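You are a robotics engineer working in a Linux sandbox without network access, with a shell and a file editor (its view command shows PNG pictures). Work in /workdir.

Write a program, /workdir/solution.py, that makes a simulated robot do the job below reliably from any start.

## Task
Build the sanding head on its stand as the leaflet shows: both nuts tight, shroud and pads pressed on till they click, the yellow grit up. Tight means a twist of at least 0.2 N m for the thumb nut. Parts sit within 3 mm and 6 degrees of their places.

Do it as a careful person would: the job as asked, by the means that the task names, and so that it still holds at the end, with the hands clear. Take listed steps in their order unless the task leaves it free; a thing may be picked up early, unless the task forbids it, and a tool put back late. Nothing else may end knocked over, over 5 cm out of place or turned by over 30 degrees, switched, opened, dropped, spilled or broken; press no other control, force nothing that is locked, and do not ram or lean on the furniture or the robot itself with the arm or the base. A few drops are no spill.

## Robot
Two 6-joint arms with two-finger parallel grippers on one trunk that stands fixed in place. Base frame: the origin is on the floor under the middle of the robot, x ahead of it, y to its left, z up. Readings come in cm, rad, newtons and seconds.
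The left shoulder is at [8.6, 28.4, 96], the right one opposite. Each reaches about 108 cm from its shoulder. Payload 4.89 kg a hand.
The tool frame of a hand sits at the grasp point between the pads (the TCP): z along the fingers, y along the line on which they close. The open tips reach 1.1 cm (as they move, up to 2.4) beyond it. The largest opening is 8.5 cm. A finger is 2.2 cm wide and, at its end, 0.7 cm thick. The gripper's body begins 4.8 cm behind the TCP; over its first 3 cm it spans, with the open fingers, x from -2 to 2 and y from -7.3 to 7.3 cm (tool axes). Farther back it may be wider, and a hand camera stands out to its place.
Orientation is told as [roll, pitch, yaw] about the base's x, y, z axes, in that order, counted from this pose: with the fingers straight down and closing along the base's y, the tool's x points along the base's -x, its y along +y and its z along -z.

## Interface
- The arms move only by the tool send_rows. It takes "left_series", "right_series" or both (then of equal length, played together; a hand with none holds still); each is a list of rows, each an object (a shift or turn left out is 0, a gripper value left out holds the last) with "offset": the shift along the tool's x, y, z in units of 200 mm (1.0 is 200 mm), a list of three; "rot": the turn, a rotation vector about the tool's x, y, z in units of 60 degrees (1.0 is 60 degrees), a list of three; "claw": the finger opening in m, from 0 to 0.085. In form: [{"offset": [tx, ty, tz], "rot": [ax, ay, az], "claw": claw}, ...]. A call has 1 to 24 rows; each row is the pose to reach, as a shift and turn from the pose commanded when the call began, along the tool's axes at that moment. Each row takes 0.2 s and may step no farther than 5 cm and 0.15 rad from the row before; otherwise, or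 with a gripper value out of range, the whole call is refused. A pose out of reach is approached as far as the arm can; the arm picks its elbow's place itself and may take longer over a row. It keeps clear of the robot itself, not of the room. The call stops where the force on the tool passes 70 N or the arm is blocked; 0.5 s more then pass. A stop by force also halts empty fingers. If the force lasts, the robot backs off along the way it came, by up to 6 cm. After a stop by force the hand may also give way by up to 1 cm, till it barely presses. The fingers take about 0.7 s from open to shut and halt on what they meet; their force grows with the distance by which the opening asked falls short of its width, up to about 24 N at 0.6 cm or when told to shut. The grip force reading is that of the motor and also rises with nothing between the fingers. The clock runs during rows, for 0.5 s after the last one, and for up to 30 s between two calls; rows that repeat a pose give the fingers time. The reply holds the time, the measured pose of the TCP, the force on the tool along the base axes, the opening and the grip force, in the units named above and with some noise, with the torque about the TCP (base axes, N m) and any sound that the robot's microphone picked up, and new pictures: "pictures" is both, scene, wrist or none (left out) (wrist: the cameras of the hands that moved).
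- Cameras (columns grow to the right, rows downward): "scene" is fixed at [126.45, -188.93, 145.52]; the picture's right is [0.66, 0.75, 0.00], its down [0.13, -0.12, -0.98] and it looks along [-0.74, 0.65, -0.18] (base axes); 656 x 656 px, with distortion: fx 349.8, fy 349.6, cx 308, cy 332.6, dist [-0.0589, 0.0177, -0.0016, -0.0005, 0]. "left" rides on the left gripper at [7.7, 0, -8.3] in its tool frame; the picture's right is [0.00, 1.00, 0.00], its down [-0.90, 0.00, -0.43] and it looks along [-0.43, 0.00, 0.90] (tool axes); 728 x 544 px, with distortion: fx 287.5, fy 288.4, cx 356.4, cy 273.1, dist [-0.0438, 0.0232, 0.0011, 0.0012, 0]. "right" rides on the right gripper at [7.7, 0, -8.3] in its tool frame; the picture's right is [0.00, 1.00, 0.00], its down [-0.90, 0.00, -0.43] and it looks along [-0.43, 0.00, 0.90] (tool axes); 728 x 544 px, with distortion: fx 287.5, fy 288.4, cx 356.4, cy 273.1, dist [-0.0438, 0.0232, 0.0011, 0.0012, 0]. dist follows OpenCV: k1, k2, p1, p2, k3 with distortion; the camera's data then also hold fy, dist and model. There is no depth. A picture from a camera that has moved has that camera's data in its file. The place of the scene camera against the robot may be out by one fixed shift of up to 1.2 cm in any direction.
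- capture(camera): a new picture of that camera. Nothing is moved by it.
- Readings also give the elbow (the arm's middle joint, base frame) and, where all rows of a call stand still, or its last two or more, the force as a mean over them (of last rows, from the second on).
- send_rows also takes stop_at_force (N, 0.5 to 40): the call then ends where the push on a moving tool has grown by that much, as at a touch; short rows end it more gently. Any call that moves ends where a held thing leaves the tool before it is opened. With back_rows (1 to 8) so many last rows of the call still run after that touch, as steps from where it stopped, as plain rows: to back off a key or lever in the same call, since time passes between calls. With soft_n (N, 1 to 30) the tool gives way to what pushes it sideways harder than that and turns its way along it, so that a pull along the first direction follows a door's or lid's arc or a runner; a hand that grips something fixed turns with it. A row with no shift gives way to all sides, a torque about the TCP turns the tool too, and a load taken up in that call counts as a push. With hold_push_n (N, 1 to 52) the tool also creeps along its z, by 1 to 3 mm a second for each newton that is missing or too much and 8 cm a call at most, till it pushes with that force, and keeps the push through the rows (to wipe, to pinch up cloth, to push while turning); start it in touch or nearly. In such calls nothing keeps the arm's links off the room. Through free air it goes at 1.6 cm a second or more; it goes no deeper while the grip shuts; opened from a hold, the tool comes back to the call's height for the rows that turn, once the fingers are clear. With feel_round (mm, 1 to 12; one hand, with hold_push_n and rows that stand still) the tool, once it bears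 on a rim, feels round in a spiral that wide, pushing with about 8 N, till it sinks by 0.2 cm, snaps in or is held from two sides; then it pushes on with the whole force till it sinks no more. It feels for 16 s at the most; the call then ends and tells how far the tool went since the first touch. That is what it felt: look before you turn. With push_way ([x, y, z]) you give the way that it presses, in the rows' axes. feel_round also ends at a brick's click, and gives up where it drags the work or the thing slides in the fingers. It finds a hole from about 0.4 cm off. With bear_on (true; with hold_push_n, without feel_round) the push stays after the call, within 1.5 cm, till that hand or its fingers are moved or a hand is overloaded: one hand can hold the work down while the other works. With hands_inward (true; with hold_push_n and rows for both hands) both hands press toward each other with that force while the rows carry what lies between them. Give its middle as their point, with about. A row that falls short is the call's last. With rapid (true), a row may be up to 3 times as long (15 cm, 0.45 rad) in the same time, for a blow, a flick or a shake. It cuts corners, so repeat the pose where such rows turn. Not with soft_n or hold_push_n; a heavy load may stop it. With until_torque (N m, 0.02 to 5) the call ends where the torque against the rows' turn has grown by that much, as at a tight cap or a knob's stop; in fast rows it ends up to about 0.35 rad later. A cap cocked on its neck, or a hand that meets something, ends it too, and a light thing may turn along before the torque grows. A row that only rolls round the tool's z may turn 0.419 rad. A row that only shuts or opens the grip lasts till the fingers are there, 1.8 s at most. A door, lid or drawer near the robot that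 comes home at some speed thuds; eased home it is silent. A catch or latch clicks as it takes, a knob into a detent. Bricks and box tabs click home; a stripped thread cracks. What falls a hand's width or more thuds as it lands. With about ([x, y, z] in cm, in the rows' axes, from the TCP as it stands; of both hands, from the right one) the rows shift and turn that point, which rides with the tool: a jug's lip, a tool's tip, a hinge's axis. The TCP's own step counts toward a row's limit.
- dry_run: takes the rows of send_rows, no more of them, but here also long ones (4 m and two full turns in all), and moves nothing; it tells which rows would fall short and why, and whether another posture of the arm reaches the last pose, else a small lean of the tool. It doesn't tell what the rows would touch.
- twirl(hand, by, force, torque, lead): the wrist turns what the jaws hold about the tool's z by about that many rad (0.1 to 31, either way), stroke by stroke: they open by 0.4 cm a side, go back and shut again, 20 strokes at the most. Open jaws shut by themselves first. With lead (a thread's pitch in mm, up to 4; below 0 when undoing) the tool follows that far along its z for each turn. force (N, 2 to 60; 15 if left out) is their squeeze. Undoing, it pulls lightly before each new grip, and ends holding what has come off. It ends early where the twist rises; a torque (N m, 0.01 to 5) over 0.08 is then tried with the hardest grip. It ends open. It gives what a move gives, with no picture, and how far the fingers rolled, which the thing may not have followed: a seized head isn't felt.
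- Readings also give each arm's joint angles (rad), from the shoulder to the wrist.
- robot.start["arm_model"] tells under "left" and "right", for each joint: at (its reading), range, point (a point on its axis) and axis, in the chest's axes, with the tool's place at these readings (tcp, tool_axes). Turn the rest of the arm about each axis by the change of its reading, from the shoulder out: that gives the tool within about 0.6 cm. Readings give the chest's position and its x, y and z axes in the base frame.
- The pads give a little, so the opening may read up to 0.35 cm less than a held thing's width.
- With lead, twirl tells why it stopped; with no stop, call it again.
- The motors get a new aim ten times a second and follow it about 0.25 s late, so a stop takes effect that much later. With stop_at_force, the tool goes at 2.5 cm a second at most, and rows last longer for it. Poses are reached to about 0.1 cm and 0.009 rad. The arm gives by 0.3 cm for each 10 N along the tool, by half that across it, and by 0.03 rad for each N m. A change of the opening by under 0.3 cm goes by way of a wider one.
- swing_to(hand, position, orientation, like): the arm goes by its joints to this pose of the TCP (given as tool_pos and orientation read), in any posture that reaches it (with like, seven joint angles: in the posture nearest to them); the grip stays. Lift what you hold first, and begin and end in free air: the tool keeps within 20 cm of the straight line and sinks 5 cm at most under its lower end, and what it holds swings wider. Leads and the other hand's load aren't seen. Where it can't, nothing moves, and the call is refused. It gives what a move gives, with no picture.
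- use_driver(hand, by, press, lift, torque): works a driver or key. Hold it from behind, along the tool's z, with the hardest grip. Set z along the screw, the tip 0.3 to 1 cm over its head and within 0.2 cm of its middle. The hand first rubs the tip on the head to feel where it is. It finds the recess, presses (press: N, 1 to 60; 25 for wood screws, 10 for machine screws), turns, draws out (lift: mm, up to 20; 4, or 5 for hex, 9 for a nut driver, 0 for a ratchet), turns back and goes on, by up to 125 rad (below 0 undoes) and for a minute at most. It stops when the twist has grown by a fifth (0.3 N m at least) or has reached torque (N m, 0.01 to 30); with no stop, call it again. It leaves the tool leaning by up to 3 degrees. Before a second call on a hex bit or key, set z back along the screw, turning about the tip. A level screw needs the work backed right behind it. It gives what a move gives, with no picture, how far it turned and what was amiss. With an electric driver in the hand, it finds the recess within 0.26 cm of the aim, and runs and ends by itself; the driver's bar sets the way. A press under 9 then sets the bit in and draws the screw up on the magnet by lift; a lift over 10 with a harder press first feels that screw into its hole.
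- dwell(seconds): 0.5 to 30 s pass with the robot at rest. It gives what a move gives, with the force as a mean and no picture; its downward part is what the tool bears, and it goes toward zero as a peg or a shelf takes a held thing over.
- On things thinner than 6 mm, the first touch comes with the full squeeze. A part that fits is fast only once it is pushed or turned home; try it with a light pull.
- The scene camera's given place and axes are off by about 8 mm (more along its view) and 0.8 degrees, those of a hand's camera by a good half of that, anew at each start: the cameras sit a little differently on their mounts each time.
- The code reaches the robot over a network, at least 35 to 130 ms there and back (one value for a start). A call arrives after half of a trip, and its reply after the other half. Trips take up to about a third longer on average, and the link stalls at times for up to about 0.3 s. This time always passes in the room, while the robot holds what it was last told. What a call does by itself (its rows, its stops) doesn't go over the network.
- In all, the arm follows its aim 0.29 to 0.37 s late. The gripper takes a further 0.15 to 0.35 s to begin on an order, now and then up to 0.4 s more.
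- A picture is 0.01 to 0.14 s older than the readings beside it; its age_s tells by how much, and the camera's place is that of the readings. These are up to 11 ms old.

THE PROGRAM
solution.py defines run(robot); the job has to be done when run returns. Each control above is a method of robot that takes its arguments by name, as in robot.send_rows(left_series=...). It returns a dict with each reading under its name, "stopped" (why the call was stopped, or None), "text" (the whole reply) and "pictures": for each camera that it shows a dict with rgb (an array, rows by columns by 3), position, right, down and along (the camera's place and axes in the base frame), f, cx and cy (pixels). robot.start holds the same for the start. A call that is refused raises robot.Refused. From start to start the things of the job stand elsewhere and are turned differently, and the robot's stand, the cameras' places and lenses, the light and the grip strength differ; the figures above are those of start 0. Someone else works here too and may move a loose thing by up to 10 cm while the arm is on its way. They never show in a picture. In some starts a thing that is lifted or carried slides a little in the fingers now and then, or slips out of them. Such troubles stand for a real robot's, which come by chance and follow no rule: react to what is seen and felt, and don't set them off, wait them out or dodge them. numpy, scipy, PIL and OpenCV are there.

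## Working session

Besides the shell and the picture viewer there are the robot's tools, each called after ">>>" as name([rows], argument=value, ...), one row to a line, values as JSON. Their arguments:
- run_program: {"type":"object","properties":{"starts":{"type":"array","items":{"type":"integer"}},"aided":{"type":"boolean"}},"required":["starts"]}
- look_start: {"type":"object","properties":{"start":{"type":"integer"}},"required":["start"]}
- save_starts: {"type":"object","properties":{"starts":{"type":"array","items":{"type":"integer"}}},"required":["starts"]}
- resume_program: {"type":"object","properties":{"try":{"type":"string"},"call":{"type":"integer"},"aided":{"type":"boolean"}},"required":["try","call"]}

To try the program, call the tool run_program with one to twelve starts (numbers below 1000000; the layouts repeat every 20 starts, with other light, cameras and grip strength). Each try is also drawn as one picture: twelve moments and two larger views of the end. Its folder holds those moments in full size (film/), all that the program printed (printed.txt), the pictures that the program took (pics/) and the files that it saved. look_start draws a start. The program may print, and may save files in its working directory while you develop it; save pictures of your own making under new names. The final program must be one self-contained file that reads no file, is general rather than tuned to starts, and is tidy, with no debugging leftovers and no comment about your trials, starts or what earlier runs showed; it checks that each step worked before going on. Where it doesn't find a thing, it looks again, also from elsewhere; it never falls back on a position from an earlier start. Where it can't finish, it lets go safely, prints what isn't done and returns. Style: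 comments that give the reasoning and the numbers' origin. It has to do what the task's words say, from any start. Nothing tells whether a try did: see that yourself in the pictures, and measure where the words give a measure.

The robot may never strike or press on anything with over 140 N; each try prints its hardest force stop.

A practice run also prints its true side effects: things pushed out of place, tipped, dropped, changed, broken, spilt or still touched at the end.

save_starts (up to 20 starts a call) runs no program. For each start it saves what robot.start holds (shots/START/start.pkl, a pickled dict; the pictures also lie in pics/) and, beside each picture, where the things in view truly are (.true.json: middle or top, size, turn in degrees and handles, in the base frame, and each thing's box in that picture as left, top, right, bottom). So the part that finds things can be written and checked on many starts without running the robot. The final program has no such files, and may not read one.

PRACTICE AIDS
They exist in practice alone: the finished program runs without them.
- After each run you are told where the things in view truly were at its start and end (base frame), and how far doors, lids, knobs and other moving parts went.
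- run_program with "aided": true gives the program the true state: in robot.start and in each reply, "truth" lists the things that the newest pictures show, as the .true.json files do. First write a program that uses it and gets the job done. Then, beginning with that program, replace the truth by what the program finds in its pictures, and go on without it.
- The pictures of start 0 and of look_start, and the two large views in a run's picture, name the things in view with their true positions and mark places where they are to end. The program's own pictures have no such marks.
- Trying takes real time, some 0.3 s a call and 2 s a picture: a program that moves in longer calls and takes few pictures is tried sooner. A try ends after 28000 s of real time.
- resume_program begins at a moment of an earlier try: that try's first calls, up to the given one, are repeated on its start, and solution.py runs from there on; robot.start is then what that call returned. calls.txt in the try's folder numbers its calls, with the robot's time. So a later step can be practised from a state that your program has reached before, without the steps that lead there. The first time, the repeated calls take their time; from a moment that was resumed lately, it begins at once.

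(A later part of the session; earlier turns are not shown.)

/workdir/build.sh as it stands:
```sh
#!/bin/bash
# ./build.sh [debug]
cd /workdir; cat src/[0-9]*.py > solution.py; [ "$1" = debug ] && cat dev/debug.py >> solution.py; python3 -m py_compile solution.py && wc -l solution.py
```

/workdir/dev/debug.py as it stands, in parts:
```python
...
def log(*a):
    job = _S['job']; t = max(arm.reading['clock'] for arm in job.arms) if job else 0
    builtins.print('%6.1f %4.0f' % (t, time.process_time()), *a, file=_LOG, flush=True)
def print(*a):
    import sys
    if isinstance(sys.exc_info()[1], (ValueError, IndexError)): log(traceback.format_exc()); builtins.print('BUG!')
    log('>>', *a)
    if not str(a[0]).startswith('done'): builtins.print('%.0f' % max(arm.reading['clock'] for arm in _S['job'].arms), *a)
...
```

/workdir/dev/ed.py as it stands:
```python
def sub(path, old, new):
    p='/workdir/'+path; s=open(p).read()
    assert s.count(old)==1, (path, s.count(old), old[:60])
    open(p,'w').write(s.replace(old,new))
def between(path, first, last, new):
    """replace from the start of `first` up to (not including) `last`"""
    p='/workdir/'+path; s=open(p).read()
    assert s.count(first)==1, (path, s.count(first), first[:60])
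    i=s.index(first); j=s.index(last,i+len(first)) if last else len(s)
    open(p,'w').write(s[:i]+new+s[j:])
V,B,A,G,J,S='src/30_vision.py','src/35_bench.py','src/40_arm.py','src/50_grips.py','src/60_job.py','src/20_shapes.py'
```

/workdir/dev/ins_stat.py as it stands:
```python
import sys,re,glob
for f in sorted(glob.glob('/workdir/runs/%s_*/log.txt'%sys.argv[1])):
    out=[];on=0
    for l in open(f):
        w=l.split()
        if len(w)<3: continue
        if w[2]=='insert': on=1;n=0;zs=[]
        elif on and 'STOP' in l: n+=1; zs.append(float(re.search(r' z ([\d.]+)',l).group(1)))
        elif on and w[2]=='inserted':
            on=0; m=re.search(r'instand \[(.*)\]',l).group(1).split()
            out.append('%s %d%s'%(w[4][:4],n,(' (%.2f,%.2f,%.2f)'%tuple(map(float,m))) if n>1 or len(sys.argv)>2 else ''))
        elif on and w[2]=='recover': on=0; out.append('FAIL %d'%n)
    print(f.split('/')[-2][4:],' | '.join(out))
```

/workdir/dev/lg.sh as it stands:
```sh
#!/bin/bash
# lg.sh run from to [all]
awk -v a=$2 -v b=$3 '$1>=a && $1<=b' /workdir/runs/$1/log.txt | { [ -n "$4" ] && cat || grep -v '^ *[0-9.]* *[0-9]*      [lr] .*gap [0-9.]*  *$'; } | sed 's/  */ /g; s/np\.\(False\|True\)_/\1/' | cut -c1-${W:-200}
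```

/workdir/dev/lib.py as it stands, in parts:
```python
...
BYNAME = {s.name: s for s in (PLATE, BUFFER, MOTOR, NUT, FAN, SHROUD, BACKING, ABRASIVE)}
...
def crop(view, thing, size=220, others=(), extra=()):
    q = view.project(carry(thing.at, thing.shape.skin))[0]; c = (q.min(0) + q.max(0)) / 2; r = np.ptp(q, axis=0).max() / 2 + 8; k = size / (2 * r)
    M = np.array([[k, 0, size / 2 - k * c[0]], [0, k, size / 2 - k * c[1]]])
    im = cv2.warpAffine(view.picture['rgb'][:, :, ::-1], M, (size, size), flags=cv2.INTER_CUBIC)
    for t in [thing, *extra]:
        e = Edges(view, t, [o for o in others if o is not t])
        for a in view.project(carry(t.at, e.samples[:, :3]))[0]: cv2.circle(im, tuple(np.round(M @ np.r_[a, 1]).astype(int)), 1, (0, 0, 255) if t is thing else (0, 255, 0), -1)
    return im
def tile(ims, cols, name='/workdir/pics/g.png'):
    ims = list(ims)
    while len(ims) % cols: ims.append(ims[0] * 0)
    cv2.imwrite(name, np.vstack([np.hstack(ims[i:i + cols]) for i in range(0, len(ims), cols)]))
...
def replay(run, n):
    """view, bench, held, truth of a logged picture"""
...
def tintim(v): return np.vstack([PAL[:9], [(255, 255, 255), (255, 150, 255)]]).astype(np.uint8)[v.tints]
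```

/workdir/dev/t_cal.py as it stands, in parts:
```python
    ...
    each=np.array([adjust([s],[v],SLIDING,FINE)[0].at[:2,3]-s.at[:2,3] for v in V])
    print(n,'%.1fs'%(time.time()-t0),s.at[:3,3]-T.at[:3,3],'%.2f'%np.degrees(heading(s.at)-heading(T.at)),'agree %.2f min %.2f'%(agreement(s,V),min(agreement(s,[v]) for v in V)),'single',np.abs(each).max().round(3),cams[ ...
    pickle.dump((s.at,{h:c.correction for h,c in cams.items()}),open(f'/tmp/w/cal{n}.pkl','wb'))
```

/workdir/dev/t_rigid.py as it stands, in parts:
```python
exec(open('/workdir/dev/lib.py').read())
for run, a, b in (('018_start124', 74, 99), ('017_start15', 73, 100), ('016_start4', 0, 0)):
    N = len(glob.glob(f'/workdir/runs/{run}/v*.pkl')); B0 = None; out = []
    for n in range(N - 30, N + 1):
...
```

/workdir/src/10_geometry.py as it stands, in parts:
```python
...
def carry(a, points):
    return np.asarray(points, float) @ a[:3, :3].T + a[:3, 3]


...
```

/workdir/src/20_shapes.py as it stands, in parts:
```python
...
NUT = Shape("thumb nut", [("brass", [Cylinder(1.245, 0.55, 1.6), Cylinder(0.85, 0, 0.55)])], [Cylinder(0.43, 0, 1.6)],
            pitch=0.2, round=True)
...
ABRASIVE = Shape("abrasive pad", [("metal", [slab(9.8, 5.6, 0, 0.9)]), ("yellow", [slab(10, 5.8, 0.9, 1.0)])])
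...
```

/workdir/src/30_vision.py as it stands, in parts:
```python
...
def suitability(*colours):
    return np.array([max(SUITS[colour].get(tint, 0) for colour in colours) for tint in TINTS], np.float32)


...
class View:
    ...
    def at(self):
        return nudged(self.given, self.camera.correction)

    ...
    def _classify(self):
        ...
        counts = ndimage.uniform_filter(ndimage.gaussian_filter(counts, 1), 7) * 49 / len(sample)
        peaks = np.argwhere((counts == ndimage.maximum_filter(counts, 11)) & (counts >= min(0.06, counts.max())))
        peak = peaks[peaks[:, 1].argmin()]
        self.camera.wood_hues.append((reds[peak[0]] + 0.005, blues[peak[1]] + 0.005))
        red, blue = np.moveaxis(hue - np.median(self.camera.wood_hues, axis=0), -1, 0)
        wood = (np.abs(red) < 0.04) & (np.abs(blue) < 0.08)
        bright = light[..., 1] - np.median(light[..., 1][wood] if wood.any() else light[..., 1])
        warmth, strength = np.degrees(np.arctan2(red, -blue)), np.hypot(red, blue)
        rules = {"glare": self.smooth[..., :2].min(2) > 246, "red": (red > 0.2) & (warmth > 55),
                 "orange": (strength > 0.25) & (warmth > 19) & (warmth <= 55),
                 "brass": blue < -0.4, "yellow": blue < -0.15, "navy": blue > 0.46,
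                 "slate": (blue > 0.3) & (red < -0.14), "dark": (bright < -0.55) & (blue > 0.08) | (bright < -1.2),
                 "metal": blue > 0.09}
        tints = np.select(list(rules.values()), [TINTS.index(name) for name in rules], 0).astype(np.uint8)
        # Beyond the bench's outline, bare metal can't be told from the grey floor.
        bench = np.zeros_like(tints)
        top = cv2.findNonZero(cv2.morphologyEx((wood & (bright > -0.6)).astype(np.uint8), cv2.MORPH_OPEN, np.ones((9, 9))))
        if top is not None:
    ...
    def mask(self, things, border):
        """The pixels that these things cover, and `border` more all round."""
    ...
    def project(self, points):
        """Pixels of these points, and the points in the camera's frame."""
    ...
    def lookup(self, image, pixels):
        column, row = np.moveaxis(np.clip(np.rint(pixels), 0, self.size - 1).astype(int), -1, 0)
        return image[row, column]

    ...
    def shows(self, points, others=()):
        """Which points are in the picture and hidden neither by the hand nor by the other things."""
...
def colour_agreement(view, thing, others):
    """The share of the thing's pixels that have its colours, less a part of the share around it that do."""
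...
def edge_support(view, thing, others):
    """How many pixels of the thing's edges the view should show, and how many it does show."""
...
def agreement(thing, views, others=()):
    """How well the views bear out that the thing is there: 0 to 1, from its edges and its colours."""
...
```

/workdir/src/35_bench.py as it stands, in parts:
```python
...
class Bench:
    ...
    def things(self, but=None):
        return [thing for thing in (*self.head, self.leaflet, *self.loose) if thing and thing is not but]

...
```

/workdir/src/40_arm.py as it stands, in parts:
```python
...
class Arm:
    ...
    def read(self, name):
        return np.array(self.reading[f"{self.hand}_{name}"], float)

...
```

>>> run_program(starts=[123,124,127,128,129,130,131], aided=true)

```text
start 123: the program ran to its end; ended at 927 s after 478 calls; force stops 0; side effects: none; picture: runs/020_start123/film.png
truly, at the start (base frame, cm): adapter plate middle [67.7, 15.6, 78.1], turned -134.0 degrees; air motor middle [58.8, 22.5, 80.6], turned 30.0 degrees; rubber buffer middle [48.7, 4.8, 75.0], turned 140.0 degrees; rubber buffer middle [89.1, -25.6, 75.1], turned -176.0 degrees; dust fan middle [86.7, -2.8, 75.8], turned -134.0 degrees; thumb nut middle [68.3, -7.5, 76.0], turned -102.0 degrees; thumb nut middle [57.1, 9.1, 76.0], turned -83.0 degrees; dust shroud middle [104.5, -6.2, 75.3], turned 133.0 degrees; backing pad middle [89.4, -14.6, 75.9], turned 136.0 degrees; abrasive pad middle [81.7, -18.7, 76.5], turned -45.0 degrees; leaflet middle [85.2, 29.4, 87.3], turned -42.0 degrees; wrist stand middle [73.2, 1.8, 77.7], turned -45.0 degrees; sanding head kit board middle [73.2, 1.8, 75.0], turned -45.0 degrees
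truly, at the end (base frame, cm): adapter plate middle [73.2, 1.9, 82.1], turned 134.0 degrees; air motor middle [73.1, 1.8, 86.2], turned -47.0 degrees; rubber buffer middle [77.7, -2.8, 81.5], turned 140.0 degrees; rubber buffer middle [68.7, 6.6, 81.5], turned -143.0 degrees; dust fan middle [73.2, 1.9, 89.2], turned -137.0 degrees; thumb nut middle [77.7, -2.8, 84.2], turned -35.0 degrees; thumb nut middle [68.7, 6.6, 84.2], turned -106.0 degrees; dust shroud middle [73.1, 1.8, 89.1], turned 125.0 degrees; backing pad middle [73.1, 1.8, 91.3], turned 133.0 degrees; abrasive pad middle [73.1, 1.8, 92.6], turned -47.0 degrees
truly, parts that move: sander head turns from 0 (shut) to 70 (open) degrees: -0 at the start, -0 to -0 on the way, -0 at the end
548 nut twisted to 0.29 N m
753 nut twisted to 0.36 N m
END undone 0 clock 927 cpu 95 calls 383 pics 95

start 124: the program ran to its end; ended at 829 s after 436 calls; force stops 0; side effects: none; picture: runs/020_start124/film.png
truly, at the start (base frame, cm): adapter plate middle [50.2, -1.7, 78.0], turned -63.0 degrees; air motor middle [49.3, 18.6, 80.6], turned 45.0 degrees; rubber buffer middle [68.1, 10.3, 76.3], turned -47.0 degrees; rubber buffer middle [66.5, 19.3, 76.3], turned 75.0 degrees; dust fan middle [75.3, 8.8, 75.8], turned 73.0 degrees; thumb nut middle [43.5, 22.3, 74.8], turned -156.0 degrees; thumb nut middle [60.0, -14.1, 74.8], turned -77.0 degrees; dust shroud middle [94.6, -8.7, 76.1], turned 157.0 degrees; backing pad middle [90.0, -18.6, 75.6], turned -65.0 degrees; abrasive pad middle [74.6, -18.7, 76.5], turned -45.0 degrees; leaflet middle [86.9, 24.6, 87.3], turned -44.0 degrees; wrist stand middle [66.1, 1.8, 77.7], turned -45.0 degrees; sanding head kit board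 middle [66.1, 1.8, 75.0], turned -45.0 degrees
truly, at the end (base frame, cm): adapter plate middle [66.2, 1.7, 82.1], turned -46.0 degrees; air motor middle [66.2, 1.7, 86.2], turned -46.0 degrees; rubber buffer middle [70.6, -3.0, 81.5], turned -58.0 degrees; rubber buffer middle [61.7, 6.5, 81.5], turned 72.0 degrees; dust fan middle [66.3, 1.7, 89.2], turned 72.0 degrees; thumb nut middle [61.7, 6.4, 84.2], turned -170.0 degrees; thumb nut middle [70.7, -3.0, 84.2], turned -51.0 degrees; dust shroud middle [66.2, 1.7, 89.1], turned 169.0 degrees; backing pad middle [66.2, 1.7, 91.3], turned -46.0 degrees; abrasive pad middle [66.2, 1.7, 92.6], turned -46.0 degrees
truly, parts that move: sander head turns from 0 (shut) to 70 (open) degrees: -0 at the start, -0 to -0 on the way, -0 at the end; forearm link turns from 0 (shut) to 90 (open) degrees: -0 at the start, -0 to -0 on the way, -0 at the end
465 nut twisted to 0.35 N m
666 nut twisted to 0.31 N m
END undone 0 clock 829 cpu 89 calls 347 pics 89

start 127: the program ran to its end; ended at 847 s after 457 calls; force stops 0; side effects: none; picture: runs/020_start127/film.png
truly, at the start (base frame, cm): adapter plate middle [70.0, -0.6, 78.1], turned 128.0 degrees; air motor middle [41.0, 5.2, 80.6], turned 31.0 degrees; rubber buffer middle [54.2, -21.9, 75.1], turned -25.0 degrees; rubber buffer middle [40.4, -8.1, 75.1], turned -99.0 degrees; dust fan middle [78.8, -13.1, 75.8], turned -45.0 degrees; thumb nut middle [64.2, -31.4, 74.8], turned -24.0 degrees; thumb nut middle [80.5, -30.8, 76.0], turned -41.0 degrees; dust shroud middle [90.4, -21.4, 76.3], turned -53.0 degrees; backing pad middle [77.1, -23.3, 75.9], turned -45.0 degrees; abrasive pad middle [71.1, -29.3, 76.5], turned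 -45.0 degrees; wrist stand middle [62.6, -8.8, 77.7], turned -45.0 degrees; leaflet middle [83.3, 13.5, 87.3], turned -38.0 degrees; sanding head kit board middle [62.6, -8.8, 75.0], turned -45.0 degrees
truly, at the end (base frame, cm): adapter plate middle [62.5, -8.8, 82.1], turned 133.0 degrees; air motor middle [62.5, -8.8, 86.2], turned -47.0 degrees; rubber buffer middle [58.1, -4.1, 81.5], turned -20.0 degrees; rubber buffer middle [66.9, -13.5, 81.5], turned -122.0 degrees; dust fan middle [62.5, -8.8, 89.2], turned -31.0 degrees; thumb nut middle [58.1, -4.1, 84.2], turned -115.0 degrees; thumb nut middle [67.0, -13.5, 84.2], turned 84.0 degrees; dust shroud middle [62.5, -8.8, 89.1], turned -13.0 degrees; backing pad middle [62.5, -8.8, 91.3], turned -47.0 degrees; abrasive pad middle [62.5, -8.8, 92.6], turned -47.0 degrees
469 nut twisted to 0.29 N m
692 nut twisted to 0.31 N m
END undone 0 clock 847 cpu 87 calls 366 pics 91

start 128: the program ran to its end; ended at 1018 s after 553 calls; force stops 0; side effects: none; picture: runs/020_start128/film.png
truly, at the start (base frame, cm): adapter plate middle [38.9, 24.1, 76.9], turned -109.0 degrees; air motor middle [45.8, 15.1, 80.6], turned 45.0 degrees; rubber buffer middle [40.0, -1.8, 75.1], turned -46.0 degrees; rubber buffer middle [67.8, -14.4, 76.3], turned 160.0 degrees; dust fan middle [89.4, -26.2, 74.6], turned -114.0 degrees; thumb nut middle [47.9, -8.3, 74.8], turned -129.0 degrees; thumb nut middle [79.7, -27.2, 75.1], turned 147.0 degrees; dust shroud middle [90.9, -9.1, 76.0], turned -109.0 degrees; backing pad middle [78.8, -6.6, 75.9], turned 32.0 degrees; abrasive pad middle [71.1, -22.3, 76.5], turned -45.0 degrees; leaflet middle [77.0, 22.3, 87.3], turned -50.0 degrees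; wrist stand middle [62.6, -1.8, 77.7], turned -45.0 degrees; sanding head kit board middle [62.6, -1.8, 75.0], turned -45.0 degrees
truly, at the end (base frame, cm): adapter plate middle [62.6, -1.7, 82.1], turned 134.0 degrees; air motor middle [62.7, -1.6, 86.2], turned -46.0 degrees; rubber buffer middle [58.1, 3.1, 81.5], turned -48.0 degrees; rubber buffer middle [67.2, -6.3, 81.5], turned 173.0 degrees; thumb nut middle [67.1, -6.3, 84.2], turned -93.0 degrees; dust shroud middle [62.7, -1.6, 89.1], turned -94.0 degrees; backing pad middle [62.7, -1.6, 91.3], turned -47.0 degrees; abrasive pad middle [62.7, -1.6, 92.6], turned -47.0 degrees
truly, parts that move: sander head turns from 0 (shut) to 70 (open) degrees: -0 at the start, -0 to -0 on the way, -0 at the end; forearm link turns from 0 (shut) to 90 (open) degrees: -0 at the start, -0 to -0 on the way, -0 at the end
586 nut twisted to 0.34 N m
796 nut twisted to 0.33 N m
END undone 0 clock 1018 cpu 92 calls 459 pics 94

start 129: the program ran to its end; ended at 991 s after 517 calls; force stops 0; side effects: none; picture: runs/020_start129/film.png
truly, at the start (base frame, cm): adapter plate middle [65.7, 22.0, 78.1], turned 163.0 degrees; air motor middle [51.0, 19.7, 80.6], turned -58.0 degrees; rubber buffer middle [96.2, -0.8, 75.0], turned -45.0 degrees; rubber buffer middle [63.9, -6.5, 76.3], turned 82.0 degrees; dust fan middle [75.8, 13.9, 75.8], turned -17.0 degrees; thumb nut middle [55.8, -3.7, 74.8], turned -99.0 degrees; thumb nut middle [77.6, -27.0, 74.8], turned 174.0 degrees; dust shroud middle [94.7, -21.1, 76.0], turned 135.0 degrees; backing pad middle [85.6, -8.5, 75.9], turned -132.0 degrees; abrasive pad middle [81.7, -18.7, 76.5], turned -45.0 degrees; leaflet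 middle [91.4, 24.8, 87.3], turned -51.0 degrees; wrist stand middle [73.2, 1.8, 77.7], turned -45.0 degrees; sanding head kit board middle [73.2, 1.8, 75.0], turned -45.0 degrees
truly, at the end (base frame, cm): adapter plate middle [73.2, 1.8, 82.1], turned 134.0 degrees; air motor middle [73.2, 1.8, 86.2], turned -47.0 degrees; rubber buffer middle [68.7, 6.5, 81.5], turned 173.0 degrees; rubber buffer middle [77.7, -2.8, 81.5], turned 79.0 degrees; dust fan middle [73.3, 1.8, 89.2], turned -33.0 degrees; thumb nut middle [77.7, -2.9, 84.2], turned -70.0 degrees; thumb nut middle [68.7, 6.5, 84.2], turned 173.0 degrees; dust shroud middle [73.2, 1.8, 89.1], turned 153.0 degrees; backing pad middle [73.2, 1.8, 91.3], turned 133.0 degrees; abrasive pad middle [73.2, 1.8, 92.6], turned -46.0 degrees
truly, parts that move: sander head turns from 0 (shut) to 70 (open) degrees: -0 at the start, -0 to -0 on the way, -0 at the end; forearm link turns from 0 (shut) to 90 (open) degrees: -0 at the start, -0 to -0 on the way, -0 at the end
584 nut twisted to 0.32 N m
806 nut twisted to 0.36 N m
END undone 0 clock 991 cpu 113 calls 414 pics 103

start 130: the program ran to its end; ended at 1020 s after 539 calls; force stops 0; side effects: none; picture: runs/020_start130/film.png
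truly, at the start (base frame, cm): adapter plate middle [45.0, 19.0, 78.1], turned -130.0 degrees; air motor middle [34.1, 35.9, 76.9], turned 32.0 degrees; rubber buffer middle [65.1, -15.2, 75.1], turned -127.0 degrees; rubber buffer middle [69.0, -17.1, 75.1], turned -23.0 degrees; dust fan middle [92.6, 13.2, 74.6], turned 64.0 degrees; thumb nut middle [61.7, 30.1, 76.0], turned 88.0 degrees; thumb nut middle [63.1, 24.9, 76.0], turned -70.0 degrees; dust shroud middle [80.0, 2.6, 76.5], turned 27.0 degrees; backing pad middle [73.3, 16.5, 75.9], turned 132.0 degrees; abrasive pad middle [71.1, -8.1, 76.5], turned -45.0 degrees; leaflet middle [79.4, 37.9, 87.3], turned -40.0 degrees; wrist stand middle [62.6, 12.4, 77.7], turned -45.0 degrees; sanding head kit board middle [62.6, 12.4, 75.0], turned -45.0 degrees
truly, at the end (base frame, cm): adapter plate middle [62.5, 12.4, 82.1], turned 134.0 degrees; air motor middle [62.5, 12.4, 86.2], turned -47.0 degrees; rubber buffer middle [67.0, 7.8, 81.5], turned -112.0 degrees; thumb nut middle [58.0, 17.1, 84.2], turned 54.0 degrees; thumb nut middle [67.0, 7.7, 84.2], turned 45.0 degrees; dust shroud middle [62.5, 12.4, 89.1], turned 30.0 degrees; backing pad middle [62.5, 12.4, 91.3], turned 134.0 degrees; abrasive pad middle [62.5, 12.4, 92.6], turned -47.0 degrees
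truly, parts that move: sander head turns from 0 (shut) to 70 (open) degrees: -0 at the start, -0 to -0 on the way, -0 at the end
631 nut twisted to 0.32 N m
842 nut twisted to 0.31 N m
END undone 0 clock 1020 cpu 95 calls 445 pics 94

start 131: the program ran to its end; ended at 974 s after 512 calls; force stops 0; side effects: none; picture: runs/020_start131/film.png
truly, at the start (base frame, cm): adapter plate middle [59.0, 15.9, 78.1], turned 45.0 degrees; air motor middle [45.4, 27.4, 79.9], turned 178.0 degrees; rubber buffer middle [70.3, -17.5, 75.1], turned 34.0 degrees; rubber buffer middle [52.8, -0.8, 75.1], turned 85.0 degrees; dust fan middle [84.3, 6.6, 75.8], turned 127.0 degrees; thumb nut middle [64.9, -9.9, 75.1], turned 176.0 degrees; thumb nut middle [73.0, 13.4, 76.0], turned -117.0 degrees; dust shroud middle [92.1, -1.6, 76.5], turned -124.0 degrees; backing pad middle [84.1, -9.2, 75.9], turned -45.0 degrees; abrasive pad middle [78.1, -15.2, 76.5], turned -45.0 degrees; leaflet middle [86.5, 25.9, 87.3], turned -46.0 degrees; wrist stand middle [69.7, 5.3, 77.7], turned -45.0 degrees
truly, at the end (base frame, cm): adapter plate middle [69.6, 5.4, 82.1], turned -46.0 degrees; air motor middle [69.6, 5.3, 86.2], turned 133.0 degrees; rubber buffer middle [74.1, 0.6, 81.5], turned 35.0 degrees; rubber buffer middle [65.2, 10.1, 81.5], turned 92.0 degrees; dust fan middle [69.6, 5.3, 89.2], turned 118.0 degrees; thumb nut middle [65.1, 10.1, 84.2], turned -158.0 degrees; thumb nut middle [74.1, 0.6, 84.2], turned -69.0 degrees; dust shroud middle [69.6, 5.3, 89.1], turned -90.0 degrees; backing pad middle [69.6, 5.3, 91.3], turned -47.0 degrees; abrasive pad middle [69.6, 5.3, 92.6], turned -47.0 degrees
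truly, parts that move: sander head turns from 0 (shut) to 70 (open) degrees: -0 at the start, -0 to -0 on the way, -0 at the end; forearm link turns from 0 (shut) to 90 (open) degrees: -0 at the start, -0 to -0 on the way, -0 at the end
480 nut twisted to 0.34 N m
484 trouble: the thumb nut isn't where it was
500 trouble: the thumb nut isn't where it was
514 trouble: the thumb nut isn't where it was
784 nut twisted to 0.34 N m
END undone 0 clock 974 cpu 112 calls 391 pics 121
```

```bash
cd /workdir; dev/lg.sh 020_start131 40 48 | grep -i nut; dev/lg.sh 020_start131 478 575; python3 dev/ins_stat.py 020
```

```text
 45.3 49 thumb nut 0.72 [ 7.42 -14.08 -0.16] 25
 45.3 49 thumb nut 0.64 [-3.28 8.08 0.76] 0
 480.4 72 head True [49, 50] stand [-0.04 0.09 -0. ] | plate [-0.02 0.07 -0.05] | motor [-0.12 0.1 -0. ]
 480.4 72 inspected thumb nut [-0.03 0.05 0. ] ERR [-0.07 0.11 -0. ] tilt 0.0/0 yaw 15.0/-69.0
 480.4 72 >> nut twisted to 0.34 N m
 480.4 72 >> done: fit and tighten the thumb nut
 480.4 72 take
 480.4 72 grip thumb nut straight ('left', 'w 2.5 lean 25 yaw -149')
 484.4 72 confirm thumb nut False 0.72 [51] ERR [-0.1 0.09 -0.06] tilt 25.0/23 yaw -47.3/177.0
 484.4 72 >> trouble: the thumb nut isn't where it was
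 484.4 72 recover
 484.4 72 take_stock
 492.0 75 stock 3 missing [] [('b nut', '0.45', '[-0.03 0.04 -0.08] tilt 22.9/23 yaw -53.3/177.0')]
 492.0 75 take
 492.0 75 grip thumb nut straight ('left', 'w 2.5 lean 23 yaw 176')
 497.5 75 confirm thumb nut True 0.41 [55] ERR [-0.05 0.05 -0.08] tilt 22.9/23 yaw -65.4/177.0
 497.5 76 grip thumb nut straight ('left', 'w 2.5 lean 23 yaw -149')
 500.1 76 confirm thumb nut False 0.41 [55, 56] ERR [-0.05 0.05 -0.08] tilt 22.9/23 yaw -65.4/177.0
 500.1 76 >> trouble: the thumb nut isn't where it was
 500.1 76 recover
 500.1 76 take_stock
 508.4 80 stock 3 missing [] [('b nut', '0.46', '[-0.04 0.05 -0.09] tilt 22.9/23 yaw -69.5/177.0')]
 508.4 80 take
 508.4 80 grip thumb nut straight ('left', 'w 2.5 lean 23 yaw -170')
 514.1 80 confirm thumb nut False 0.46 [60] ERR [-0.04 0.05 -0.09] tilt 22.9/23 yaw -69.5/177.0
 514.1 80 >> trouble: the thumb nut isn't where it was
 514.1 80 recover
 514.1 80 take_stock
 521.6 82 stock 3 missing ['thumb nut'] []
 533.2 85 stock 7 missing ['thumb nut'] []
 562.7 91 stock 17 missing [] [('b nut', '0.47', '[-0.04 0.05 -0.1 ] tilt 24.5/23 yaw -48.5/177.0')]
 562.7 91 take
 562.7 91 grip thumb nut straight ('left', 'w 2.5 lean 25 yaw 76')
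start123 plat 0 | buff 1 | buff 1 | moto 0 | nut 4 (0.07,-0.11,0.76) | nut 0 | fan 1 | shro 0 | pad 1 | pad 0
start124 plat 0 | buff 0 | buff 1 | moto 0 | nut 1 | nut 0 | fan 0 | shro 0 | pad 0 | pad 1
start127 plat 0 | buff 2 (0.11,-0.02,-0.02) | buff 0 | moto 1 | nut 0 | nut 0 | fan 0 | shro 0 | pad 0 | pad 0
start128 plat 0 | buff 16 (-0.07,0.14,0.04) | buff 1 | moto 0 | nut 8 (0.02,-0.08,0.75) | nut 1 | fan 3 (-0.03,-0.15,0.03) | shro 0 | pad 5 (0.08,0.06,0.02) | pad 0
start129 plat 0 | buff 0 | buff 3 (-0.06,-0.11,0.02) | moto 0 | nut 2 (-0.00,-0.09,0.75) | nut 0 | fan 0 | shro 0 | pad 0 | pad 0
start130 plat 0 | buff 4 (-0.03,0.06,-0.03) | buff 6 (-0.08,-0.09,0.01) | moto 9 (0.14,0.13,0.16) | nut 3 (0.13,-0.14,0.75) | nut 1 | fan 0 | shro 0 | pad 2 (-0.04,0.05,0.06) | pad 0
start131 plat 0 | buff 2 (0.00,0.05,0.03) | buff 0 | moto 0 | nut 1 | nut 0 | fan 0 | shro 0 | pad 0 | pad 0
```

```bash
cd /workdir && cat > dev/t_see.py <<'E'
exec(open('/workdir/dev/lib.py').read())
run = sys.argv[1]; shape = [s for s in BYNAME.values() if sys.argv[2] in s.name][0]; ims = []; last = None
for n in map(int, sys.argv[3:]):
    v, B, held, tr = replay(run, n)
    ps = [p for p in B.loose if p.shape is shape]; p = ps[0] if ps else last; last = p
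    others = B.things(but=p)
    print(n, 'd %.0f' % np.linalg.norm(v.at[:3, 3] - p.middle), 'edge', np.round(edge_support(v, p, others), 0), 'col %.2f' % colour_agreement(v, p, others), 'agree %.2f' % agreement(p, [v], others), 'wood', np.median(v.camera.wood_hues, axis=0))
    a = crop(v, p, 200, others); keep = v.picture['rgb']; v.picture['rgb'] = tintim(v)[:, :, ::-1]; b = crop(v, p, 200, others); v.picture['rgb'] = keep
    ims.append(np.vstack([a, b]))
tile(ims, len(ims))
E
python3 dev/t_see.py 020_start131 nut 51 52 55 56 60 61
```

```text
51 d 18 edge [191.  84.] col 0.04 agree 0.01 wood [ 0.105 -0.375]
52 d 25 edge [133.  55.] col 0.04 agree 0.01 wood [ 0.105 -0.375]
55 d 18 edge [186. 107.] col 0.60 agree 0.31 wood [ 0.105 -0.375]
56 d 17 edge [194. 129.] col 0.31 agree 0.19 wood [ 0.105 -0.375]
60 d 18 edge [189. 136.] col 0.12 agree 0.08 wood [ 0.105 -0.375]
61 d 26 edge [133.  71.] col 0.02 agree 0.01 wood [ 0.105 -0.375]
```

View /workdir/pics/g.png

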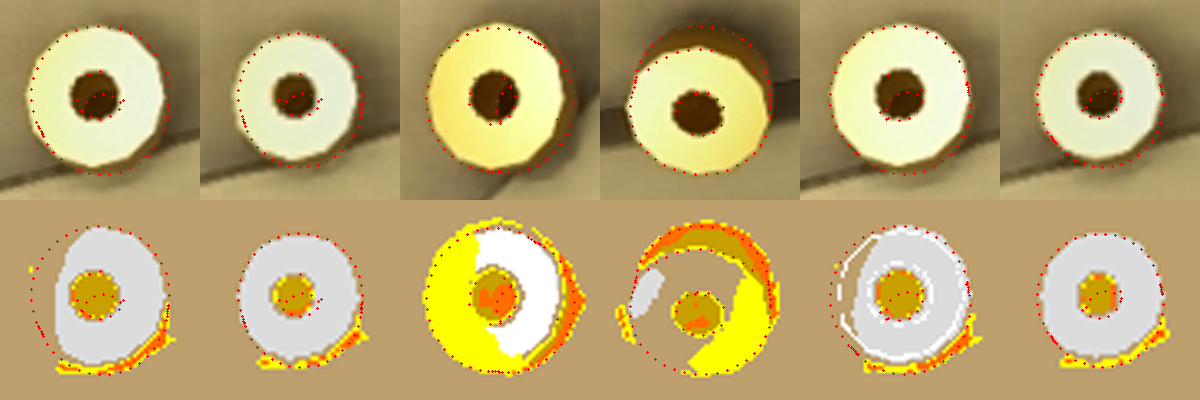

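```bash
cd /workdir && cat > dev/t_glare.py <<'E'
exec(open('/workdir/dev/lib.py').read())
def stats(v):
    light = np.log(v.smooth + 8); hue = light[..., ::2] - light[..., 1:2]
    red, blue = np.moveaxis(hue - np.median(v.camera.wood_hues, axis=0), -1, 0)
    wood = (np.abs(red) < 0.04) & (np.abs(blue) < 0.08)
    return red, blue, light[..., 1] - np.median(light[..., 1][wood]), wood
for run in sorted(glob.glob('runs/01[678]_start*') + glob.glob('runs/020_start*')):
    run = run[5:]; N = len(glob.glob(f'runs/{run}/v*.pkl')); W = []; G = []; Y = []; M = []
    for n in list(range(14, N, 5)) + ([51, 52, 56, 60] if run == '020_start131' else []):
        v, B, held, tr = replay(run, n)
        red, blue, bright, wood = stats(v)
        bd = v.mask([B.board], 0) & ~v.mask(B.things() + ([held] if held else []), 4) & ~v.covered
        if bd.sum() > 3000: W.append((np.percentile(bright[bd], 99.5), np.percentile(v.smooth[..., 1][bd], 99.5)))
        for p in B.loose:
            if p.shape in (NUT, ABRASIVE):
                pts = carry(p.at, [(0.85 * np.cos(a), 0.85 * np.sin(a), p.shape.height) for a in np.arange(12) * np.pi / 6])
                s = v.shows(pts, B.things(but=p))
                if s.sum() < 8: continue
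                px = v.project(pts[s])[0]; t = v.lookup(v.tints, px); bad = suitability(p.shape.colours[-1])[t] == 0
                if p.shape is NUT and bad.mean() > 0.3: G.append((n, round(float(np.median(v.lookup(bright, px)[bad])), 2), int(np.median(v.lookup(v.smooth[..., 1], px)[bad]))))
                if p.shape is ABRASIVE: Y.append(np.median(v.lookup(bright, px)))
    print(run, 'board', np.max(W, axis=0).round(2), 'grit %.2f' % max(Y or [0]), G)
E
python3 dev/t_glare.py
```

```text
016_start1 board [  0.54 227.76] grit 0.46 [(89, -0.65, 65)]
016_start10 board [  0.28 207.22] grit 0.14 []
016_start14 board [  0.31 225.37] grit 0.15 []
016_start2 board [  0.39 202.58] grit 0.19 []
016_start3 board [  0.51 205.21] grit 0.32 []
016_start4 board [  0.42 187.11] grit 0.27 []
016_start9 board [  0.52 205.61] grit 0.17 [(29, 0.48, 225), (44, 0.65, 222)]
017_start12 board [  0.42 247.38] grit 0.15 []
017_start15 board [  0.31 181.53] grit 0.16 []
017_start16 board [  0.3  211.69] grit 0.20 [(24, -0.34, 116), (34, -0.2, 131), (39, -0.12, 142), (44, -0.31, 109), (54, -0.13, 148)]
017_start17 board [  0.31 190.67] grit 0.19 []
017_start18 board [  0.33 221.14] grit 0.25 [(49, -0.47, 91)]
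017_start19 board [  0.29 200.6 ] grit 0.19 []
017_start6 board [  0.36 248.82] grit 0.15 []
018_start120 board [  0.37 253.9 ] grit 0.17 []
018_start121 board [  0.49 206.13] grit 0.13 [(34, 0.51, 235)]
018_start122 board [  0.39 238.62] grit 0.19 []
018_start123 board [  0.39 204.85] grit 0.28 [(24, 0.53, 209)]
018_start124 board [  0.39 224.49] grit 0.18 []
018_start125 board [  0.24 182.64] grit 0.16 [(39, 0.57, 233)]
018_start126 board [  0.42 236.31] grit 0.15 []
020_start123 board [  0.49 200.17] grit 0.28 []
020_start124 board [  0.34 216.47] grit 0.22 []
020_start127 board [  0.61 181.16] grit 0.50 [(39, -0.56, 67)]
020_start128 board [  0.45 204.89] grit 0.44 [(34, 0.57, 224), (39, -0.29, 107)]
020_start129 board [  0.37 199.24] grit 0.12 [(44, 0.43, 234), (59, 0.5, 243)]
020_start130 board [  0.27 205.21] grit 0.11 []
020_start131 board [  0.31 207.  ] grit 0.38 [(51, 0.43, 243), (56, 0.52, 246), (60, 0.43, 250)]
```

```bash
cd /workdir && cat dev/par.sh dev/t_parts.py | head -50; (time bash dev/par.sh dev/t_parts.py) > /tmp/before.txt 2>&1; tail -30 /tmp/before.txt | cut -c1-200
```

```text
export OMP_NUM_THREADS=1 OPENBLAS_NUM_THREADS=1; python3 $1 0 1 2 3 4 8 9 > /tmp/w/a.txt 2>&1 & python3 $1 10 14 15 16 17 18 19 > /tmp/w/b.txt 2>&1; wait; cat /tmp/w/a.txt /tmp/w/b.txt
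__name__='x'; exec(open('/workdir/dev/t_cal.py').read())
ims=[]; sel=[int(a) for a in sys.argv[1:]]
def short(s): return s.name.split()[-1][:3] if 'pad' not in s.name else s.name[:3]
for d in DS:
    if sel and int(d.split('start')[-1]) not in sel: continue
    n,cams,V0,V=dataset(d); at,cor=load(f'/tmp/w/cal{n}.pkl'); t0=time.time()
    for h in HANDS: cams[h].correction=cor[h]
    V=V+V0; TR=truth_of(n); B=Bench(Thing(STAND,at)); B.leaflet=B.locate_leaflet(V); leaf=B.leaflet
    o='%d leaf%.0f %s '%(n,100*leaf.quality,[np.r_[carry(leaf.at@inverse(LEAFLET_LEAN),[0,9.4,0])[:2]-t['centre'][:2],np.degrees(heading(leaf.at))-t['yaw']].round(1).tolist() for t in TR if t['name']=='leaflet'])
    B.take_stock(V)
    for f in B.loose:
        shape=f.shape; t=min([t for t in TR if t['name']==shape.name],key=lambda t:np.linalg.norm(f.middle-t['centre']))
        tl=np.degrees(lean(f.at)); tl=min(tl,180-tl) if shape.either_way else tl; e=np.linalg.norm(f.middle-t['centre'])
        bad=e>.3 or abs(tl-t['tilt'])>6
        o+='%s%.0f%s '%(short(shape),100*f.quality,' BAD e%.1f t%.0f/%d'%(e,tl,t['tilt']) if bad else '')
        if bad or f.quality<.45: ims+=[crop(v,f,200,B.things()) for v in (best_views(f,V,B.things(f))+V)[:2]]
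    print(o,'MISSING'*bool(B.missing()),*[short(s) for s in B.missing()],'%.0fs'%(time.time()-t0),flush=True); pickle.dump([(f.shape.name,f.at) for f in B.loose],open(f'/tmp/w/parts{n}.pkl','wb'))
if ims: tile(ims,6,'/workdir/pics/g%s.png'%(sel[0] if sel else ''))
0 leaf75 [[-0.2, -0.1, -0.5]] abr79 shr73 buf82 buf79 nut60 nut66 mot65 pla60 bac88 fan73   41s
1 leaf68 [[-0.2, -0.2, -0.2]] abr82 shr68 buf78 buf82 nut53 nut66 mot56 pla64 bac80 fan63   34s
2 leaf75 [[-0.2, -0.1, -0.2]] abr87 shr74 buf83 buf78 nut69 nut74 mot70 pla72 bac89 fan55   35s
3 leaf76 [[-0.2, -0.2, 0.3]] abr81 shr65 buf76 buf61 nut75 nut70 mot69 pla63 bac79 fan66   34s
4 leaf76 [[-0.1, -0.1, 0.1]] abr85 shr77 buf76 buf83 nut59 nut61 mot74 pla66 bac87 fan72   35s
8 leaf71 [[-0.0, -0.0, -0.0]] abr82 shr78 buf83 buf76 nut59 nut52 mot70 pla49 bac81 fan62   37s
9 leaf64 [[-0.2, -0.1, -0.3]] abr83 shr70 buf61 buf71 nut57 nut55 mot70 pla69 bac82 fan68   39s
10 leaf75 [[-0.2, -0.3, -0.2]] abr86 shr60 buf76 BAD e0.4 t0/0 buf66 BAD e0.3 t0/0 nut65 nut68 mot59 pla59 bac78 fan66 BAD e0.4 t0/0   39s
14 leaf69 [[-0.2, -0.1, -0.1]] abr81 shr63 buf82 buf76 nut58 nut50 mot70 pla65 bac85 fan67   42s
15 leaf75 [[-0.2, -0.1, -0.3]] abr80 shr78 buf81 buf81 nut74 nut66 mot67 pla65 bac85 fan79   37s
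16 leaf75 [[-0.1, -0.2, -0.3]] abr75 shr73 buf70 buf80 nut75 nut50 mot63 pla70 bac85 fan63   33s
17 leaf70 [[-0.1, -0.1, 0.2]] abr77 shr76 buf76 buf68 nut61 nut58 mot49 pla64 bac81 fan74   37s
18 leaf72 [[-0.1, -0.1, -0.5]] abr89 shr69 buf79 buf79 nut63 nut53 mot58 pla66 bac84 fan60   37s
19 leaf73 [] abr86 shr66 buf85 buf80 nut71 nut69 mot66 pla79 bac77 fan57 BAD e0.3 t1/0   32s

real	4m24.312s
user	8m34.855s
sys	0m3.544s
```

```bash
cd /workdir && python3 - <<'E'
exec(open('/workdir/dev/ed.py').read())
sub(V, '''        rules = {"glare": self.smooth[..., :2].min(2) > 246, "red": (red > 0.2) & (warmth > 55),
''', '''        # A highlight is cut off in red and green alike, at a level that the camera's gain may have lowered.
        glare = (self.smooth[..., :2].min(2) > 246) | (bright > 0.38) & (red < -0.05) & (blue > -0.15)
        rules = {"glare": glare, "red": (red > 0.2) & (warmth > 55),
''')
E
python3 dev/t_see.py 020_start131 nut 51 52 55 56 60 61; bash dev/par.sh dev/t_parts.py | cut -c1-200
```

```text
51 d 18 edge [191. 117.] col 0.65 agree 0.36 wood [ 0.105 -0.375]
52 d 25 edge [133.  80.] col 0.61 agree 0.32 wood [ 0.105 -0.375]
55 d 18 edge [186. 109.] col 0.62 agree 0.33 wood [ 0.105 -0.375]
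56 d 17 edge [194. 144.] col 0.69 agree 0.46 wood [ 0.105 -0.375]
60 d 18 edge [189. 147.] col 0.66 agree 0.47 wood [ 0.105 -0.375]
61 d 26 edge [133. 109.] col 0.59 agree 0.42 wood [ 0.105 -0.375]
0 leaf77 [[-0.2, -0.1, -0.5]] abr79 shr73 buf82 buf79 nut60 nut66 mot65 pla60 bac88 fan73   41s
1 leaf68 [[-0.2, -0.2, -0.2]] abr82 shr68 buf78 buf82 nut53 nut66 mot56 pla64 bac80 fan63   33s
2 leaf77 [[-0.2, -0.1, -0.2]] abr87 shr74 buf83 buf78 nut69 nut74 mot70 pla72 bac89 fan54   40s
3 leaf76 [[-0.2, -0.2, 0.3]] abr81 shr65 buf76 buf61 nut70 nut75 mot69 pla63 bac79 fan66   38s
4 leaf76 [[-0.1, -0.1, 0.1]] abr85 shr77 buf76 buf83 nut59 nut61 mot74 pla66 bac87 fan72   40s
8 leaf72 [[-0.0, -0.0, -0.0]] abr82 shr78 buf83 buf76 nut61 nut59 mot70 pla49 bac81 fan62   37s
9 leaf66 [[-0.2, -0.1, -0.3]] abr83 shr70 buf61 buf71 nut58 nut63 mot70 pla69 bac82 fan68   39s
10 leaf75 [[-0.2, -0.3, -0.2]] abr86 shr60 buf76 BAD e0.4 t0/0 buf66 BAD e0.3 t0/0 nut65 nut68 mot59 pla59 bac78 fan66 BAD e0.4 t0/0   36s
14 leaf69 [[-0.2, -0.1, -0.1]] abr81 shr63 buf82 buf76 nut64 nut50 mot70 pla65 bac85 fan67   41s
15 leaf75 [[-0.2, -0.1, -0.3]] abr80 shr78 buf81 buf81 nut74 nut68 mot67 pla65 bac85 fan79   38s
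16 leaf75 [[-0.1, -0.2, -0.2]] abr75 shr73 buf70 buf80 nut75 nut50 mot63 pla70 bac85 fan63   36s
17 leaf70 [[-0.1, -0.1, 0.2]] abr77 shr76 buf76 buf68 nut61 nut58 mot49 pla64 bac81 fan74   38s
18 leaf72 [[-0.1, -0.1, -0.5]] abr89 shr69 buf79 buf79 nut63 nut49 mot58 pla66 bac84 fan60   38s
19 leaf75 [] abr86 shr66 buf85 buf80 nut71 nut69 mot66 pla79 bac77 fan57 BAD e0.3 t1/0   40s
```

```bash
cd /workdir && ./build.sh debug; grep -n "stand ERR" runs/020_start128/log.txt | cut -c1-220; T=$(grep "inserted rubber" runs/020_start128/log.txt | head -1 | awk '{print $1}'); dev/lg.sh 020_start128 $(echo "$T-125" | bc) $(echo "$T+8" | bc) | sed 's/ T \[[^]]*\] gap [0-9.]*//; s/(.* hand): force//'
```

```text
2235 solution.py
2:  45.9   50 stand ERR [ 0.05  0.08 -0.  ] tilt 0.0/0 yaw -45.0/-45.0 [array([-0.18,  0.15,  0.37, -0.01,  0.  , -0.  ]), array([ 0.34,  0.19,  0.51,  0.01, -0.  , -0.  ])]bash: bc: command not found
bash: bc: command not found
```

```bash
cd /workdir && T=$(grep "inserted rubber" runs/020_start128/log.txt | head -1 | awk '{print int($1)}'); dev/lg.sh 020_start128 $((T-125)) $((T+8)) | sed 's/ T \[[^]]*\] gap [0-9.]*//; s/(.* hand): force//'
```

```text
 132.1 57 hold 19 adapter plate False q 0.78 mid [ 0.04 0.1 -0.46] axis [0.34 0.37] free [-0.01 -0.01 0.03] [0.23 0.37] ERR [-0.02 0.07 -0.04] tilt 0.3/0 yaw 70.9/-109.0
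 132.1 57 lift
 134.4 57 line_up
 140.8 58 hold 20 adapter plate True q 0.73 mid [ 0.04 0.1 -0.46] axis [0.1 0.34] free [-0.01 -0. 0.03] [0.11 0.31] ERR [ 0.06 0.14 -0.04] tilt 0.3/0 yaw -44.9/135.0
 140.8 58 head True [20] stand [ 0.03 0.1 -0. ]
 140.8 58 insert
 149.7 58 inserted adapter plate right intool [-0.06 -0.01 -0.02] instand [ 0.06 -0.01 0.02]
 154.5 58 head True [21, 22] stand [ 0.02 0.07 -0. ]
 154.5 59 inspected adapter plate [0.01 0.01 0. ] ERR [ 0.03 0.08 -0.05] tilt 0.0/0 yaw -44.8/135.0
 154.5 59 >> done: fit the adapter plate
 154.5 59 take
 154.5 59 grip rubber buffer straight ('right', 'w 2.2 lean 1 yaw 135')
 157.1 59 confirm rubber buffer True 0.74 [23] ERR [ 0.07 0.15 -0.02] tilt 0.5/0 yaw -30.3/160.0
 157.1 59 grip rubber buffer straight ('right', 'w 2.2 lean 1 yaw 135')
 159.2 60 confirm rubber buffer True 0.80 [23, 24] ERR [ 0.06 0.14 -0. ] tilt 0.0/0 yaw -29.0/160.0
 159.2 60 grip rubber buffer straight ('right', 'w 2.2 lean 0 yaw 135')
 167.1 60 hold 25 rubber buffer False q 0.51 mid [-0.17 0.06 2. ] axis [-0.23 -0.04] free [ 0.04 0.01 -0.04] [-0.73 -0.2 ] ERR [0.05 0.13 0.02] tilt 0.1/1 yaw -29.0/160.0
 167.1 60 lift
 169.4 60 line_up
 171.9 61 hold 26 rubber buffer True q 0.69 mid [-0.16 0.08 2. ] axis [-0.02 -0.44] free [-0.03 -0. 0.04] [-0.23 -0.72] ERR [0.02 0.08 0.05] tilt 0.4/1 yaw -15.0/174.0
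 171.9 61 head True [26] stand [ 0.05 0.09 -0. ] | plate [ 0.05 0.09 -0.05]
 171.9 61 insert
 178.1 61 r 14 [True, 2.5] err [0.15 0.06 0.61] z 88.06 F [ 0.1 -0.4 -0.4] STOP 8  
 187.5 61 r 24 [True, 2.5] err [0.01 0.17 1.65] z 86.28 F [0.5 0. 0. ] STOP 14  
 191.3 61 r 24 [True, 2.5] err [ 0.02 -0.06 2.35] z 86.28 F [ 0. -0.2 1.7] STOP 7  
 194.5 61 r 24 [True, 2.5] err [-0.06 -0.01 2.77] z 86.81 F [-0.5 -0.3 0.1] STOP 3  
 197.4 61 r 24 [True, 2.5] err [0.08 0.02 2.73] z 87.24 F [-2.3 -0.3 -0.9] STOP 2  
 204.5 61 r 24 [True, 2.5] err [ 0.02 -0.05 1.64] z 86.27 F [0.3 0.7 0.2] STOP 13  
 207.6 61 r 24 [True, 2.5] err [ 0.01 -0.07 2.95] z 87.00 F [ 0.5 0. -0.5] STOP 3  
 210.6 61 r 24 [True, 2.5] err [ 0.01 -0. 2.7 ] z 87.44 F [-0.4 -0.6 -0.8] STOP 3  
 214.1 61 r 8 [True, 2.5] err [0.04 0.01 0.4 ] z 87.85 F [ 0.2 -1. 0. ] STOP 5  
 227.1 61 r 10 [True, 2.5] err [-0.05 0.1 0.97] z 84.42 F [ 1.3 -1. 0.6] STOP 4  
 230.3 61 r 13 [True, 2.5] err [-0.01 -0.09 1.33] z 84.78 F [ 0.4 -0.1 -0.7] STOP 4  
 234.5 61 r 16 [True, 2.5] err [-0.03 -0.07 1.32] z 84.77 F [-0.6 -0.3 -0.8] STOP 7  
 238.1 61 r 15 [True, 2.5] err [0.02 0.06 1.43] z 84.88 F [-1.2 -0.7 -1.2] STOP 6  
 241.6 61 r 17 [True, 2.5] err [ 0.1 -0.03 1.69] z 85.14 F [ 0.1 -0.9 -0.3] STOP 5  
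 244.8 61 r 20 [True, 2.5] err [0.07 0.02 2.23] z 85.68 F [ 1.4 -1.5 -0.8] STOP 4  
 248.3 61 r 24 [True, 2.5] err [-0.07 0.1 2.58] z 86.15 F [-0.4 -0.2 -0.8] STOP 5  
 257.5 61 inserted rubber buffer right intool [ 0.04 0.15 -0.04] instand [-0.07 0.14 0.04]
 262.5 61 head True [27, 28] stand [ 0.03 0.03 -0. ] | plate [ 0.02 0.03 -0.05]
 262.5 61 inspected rubber buffer [0.03 0.03 0. ] ERR [ 0.01 0.03 -0. ] tilt 0.0/0 yaw -15.0/175.0
 262.5 61 >> done: fit the rubber buffer
 262.5 61 take
 262.5 62 grip rubber buffer straight ('right', 'w 2.2 lean 0 yaw 180')
```

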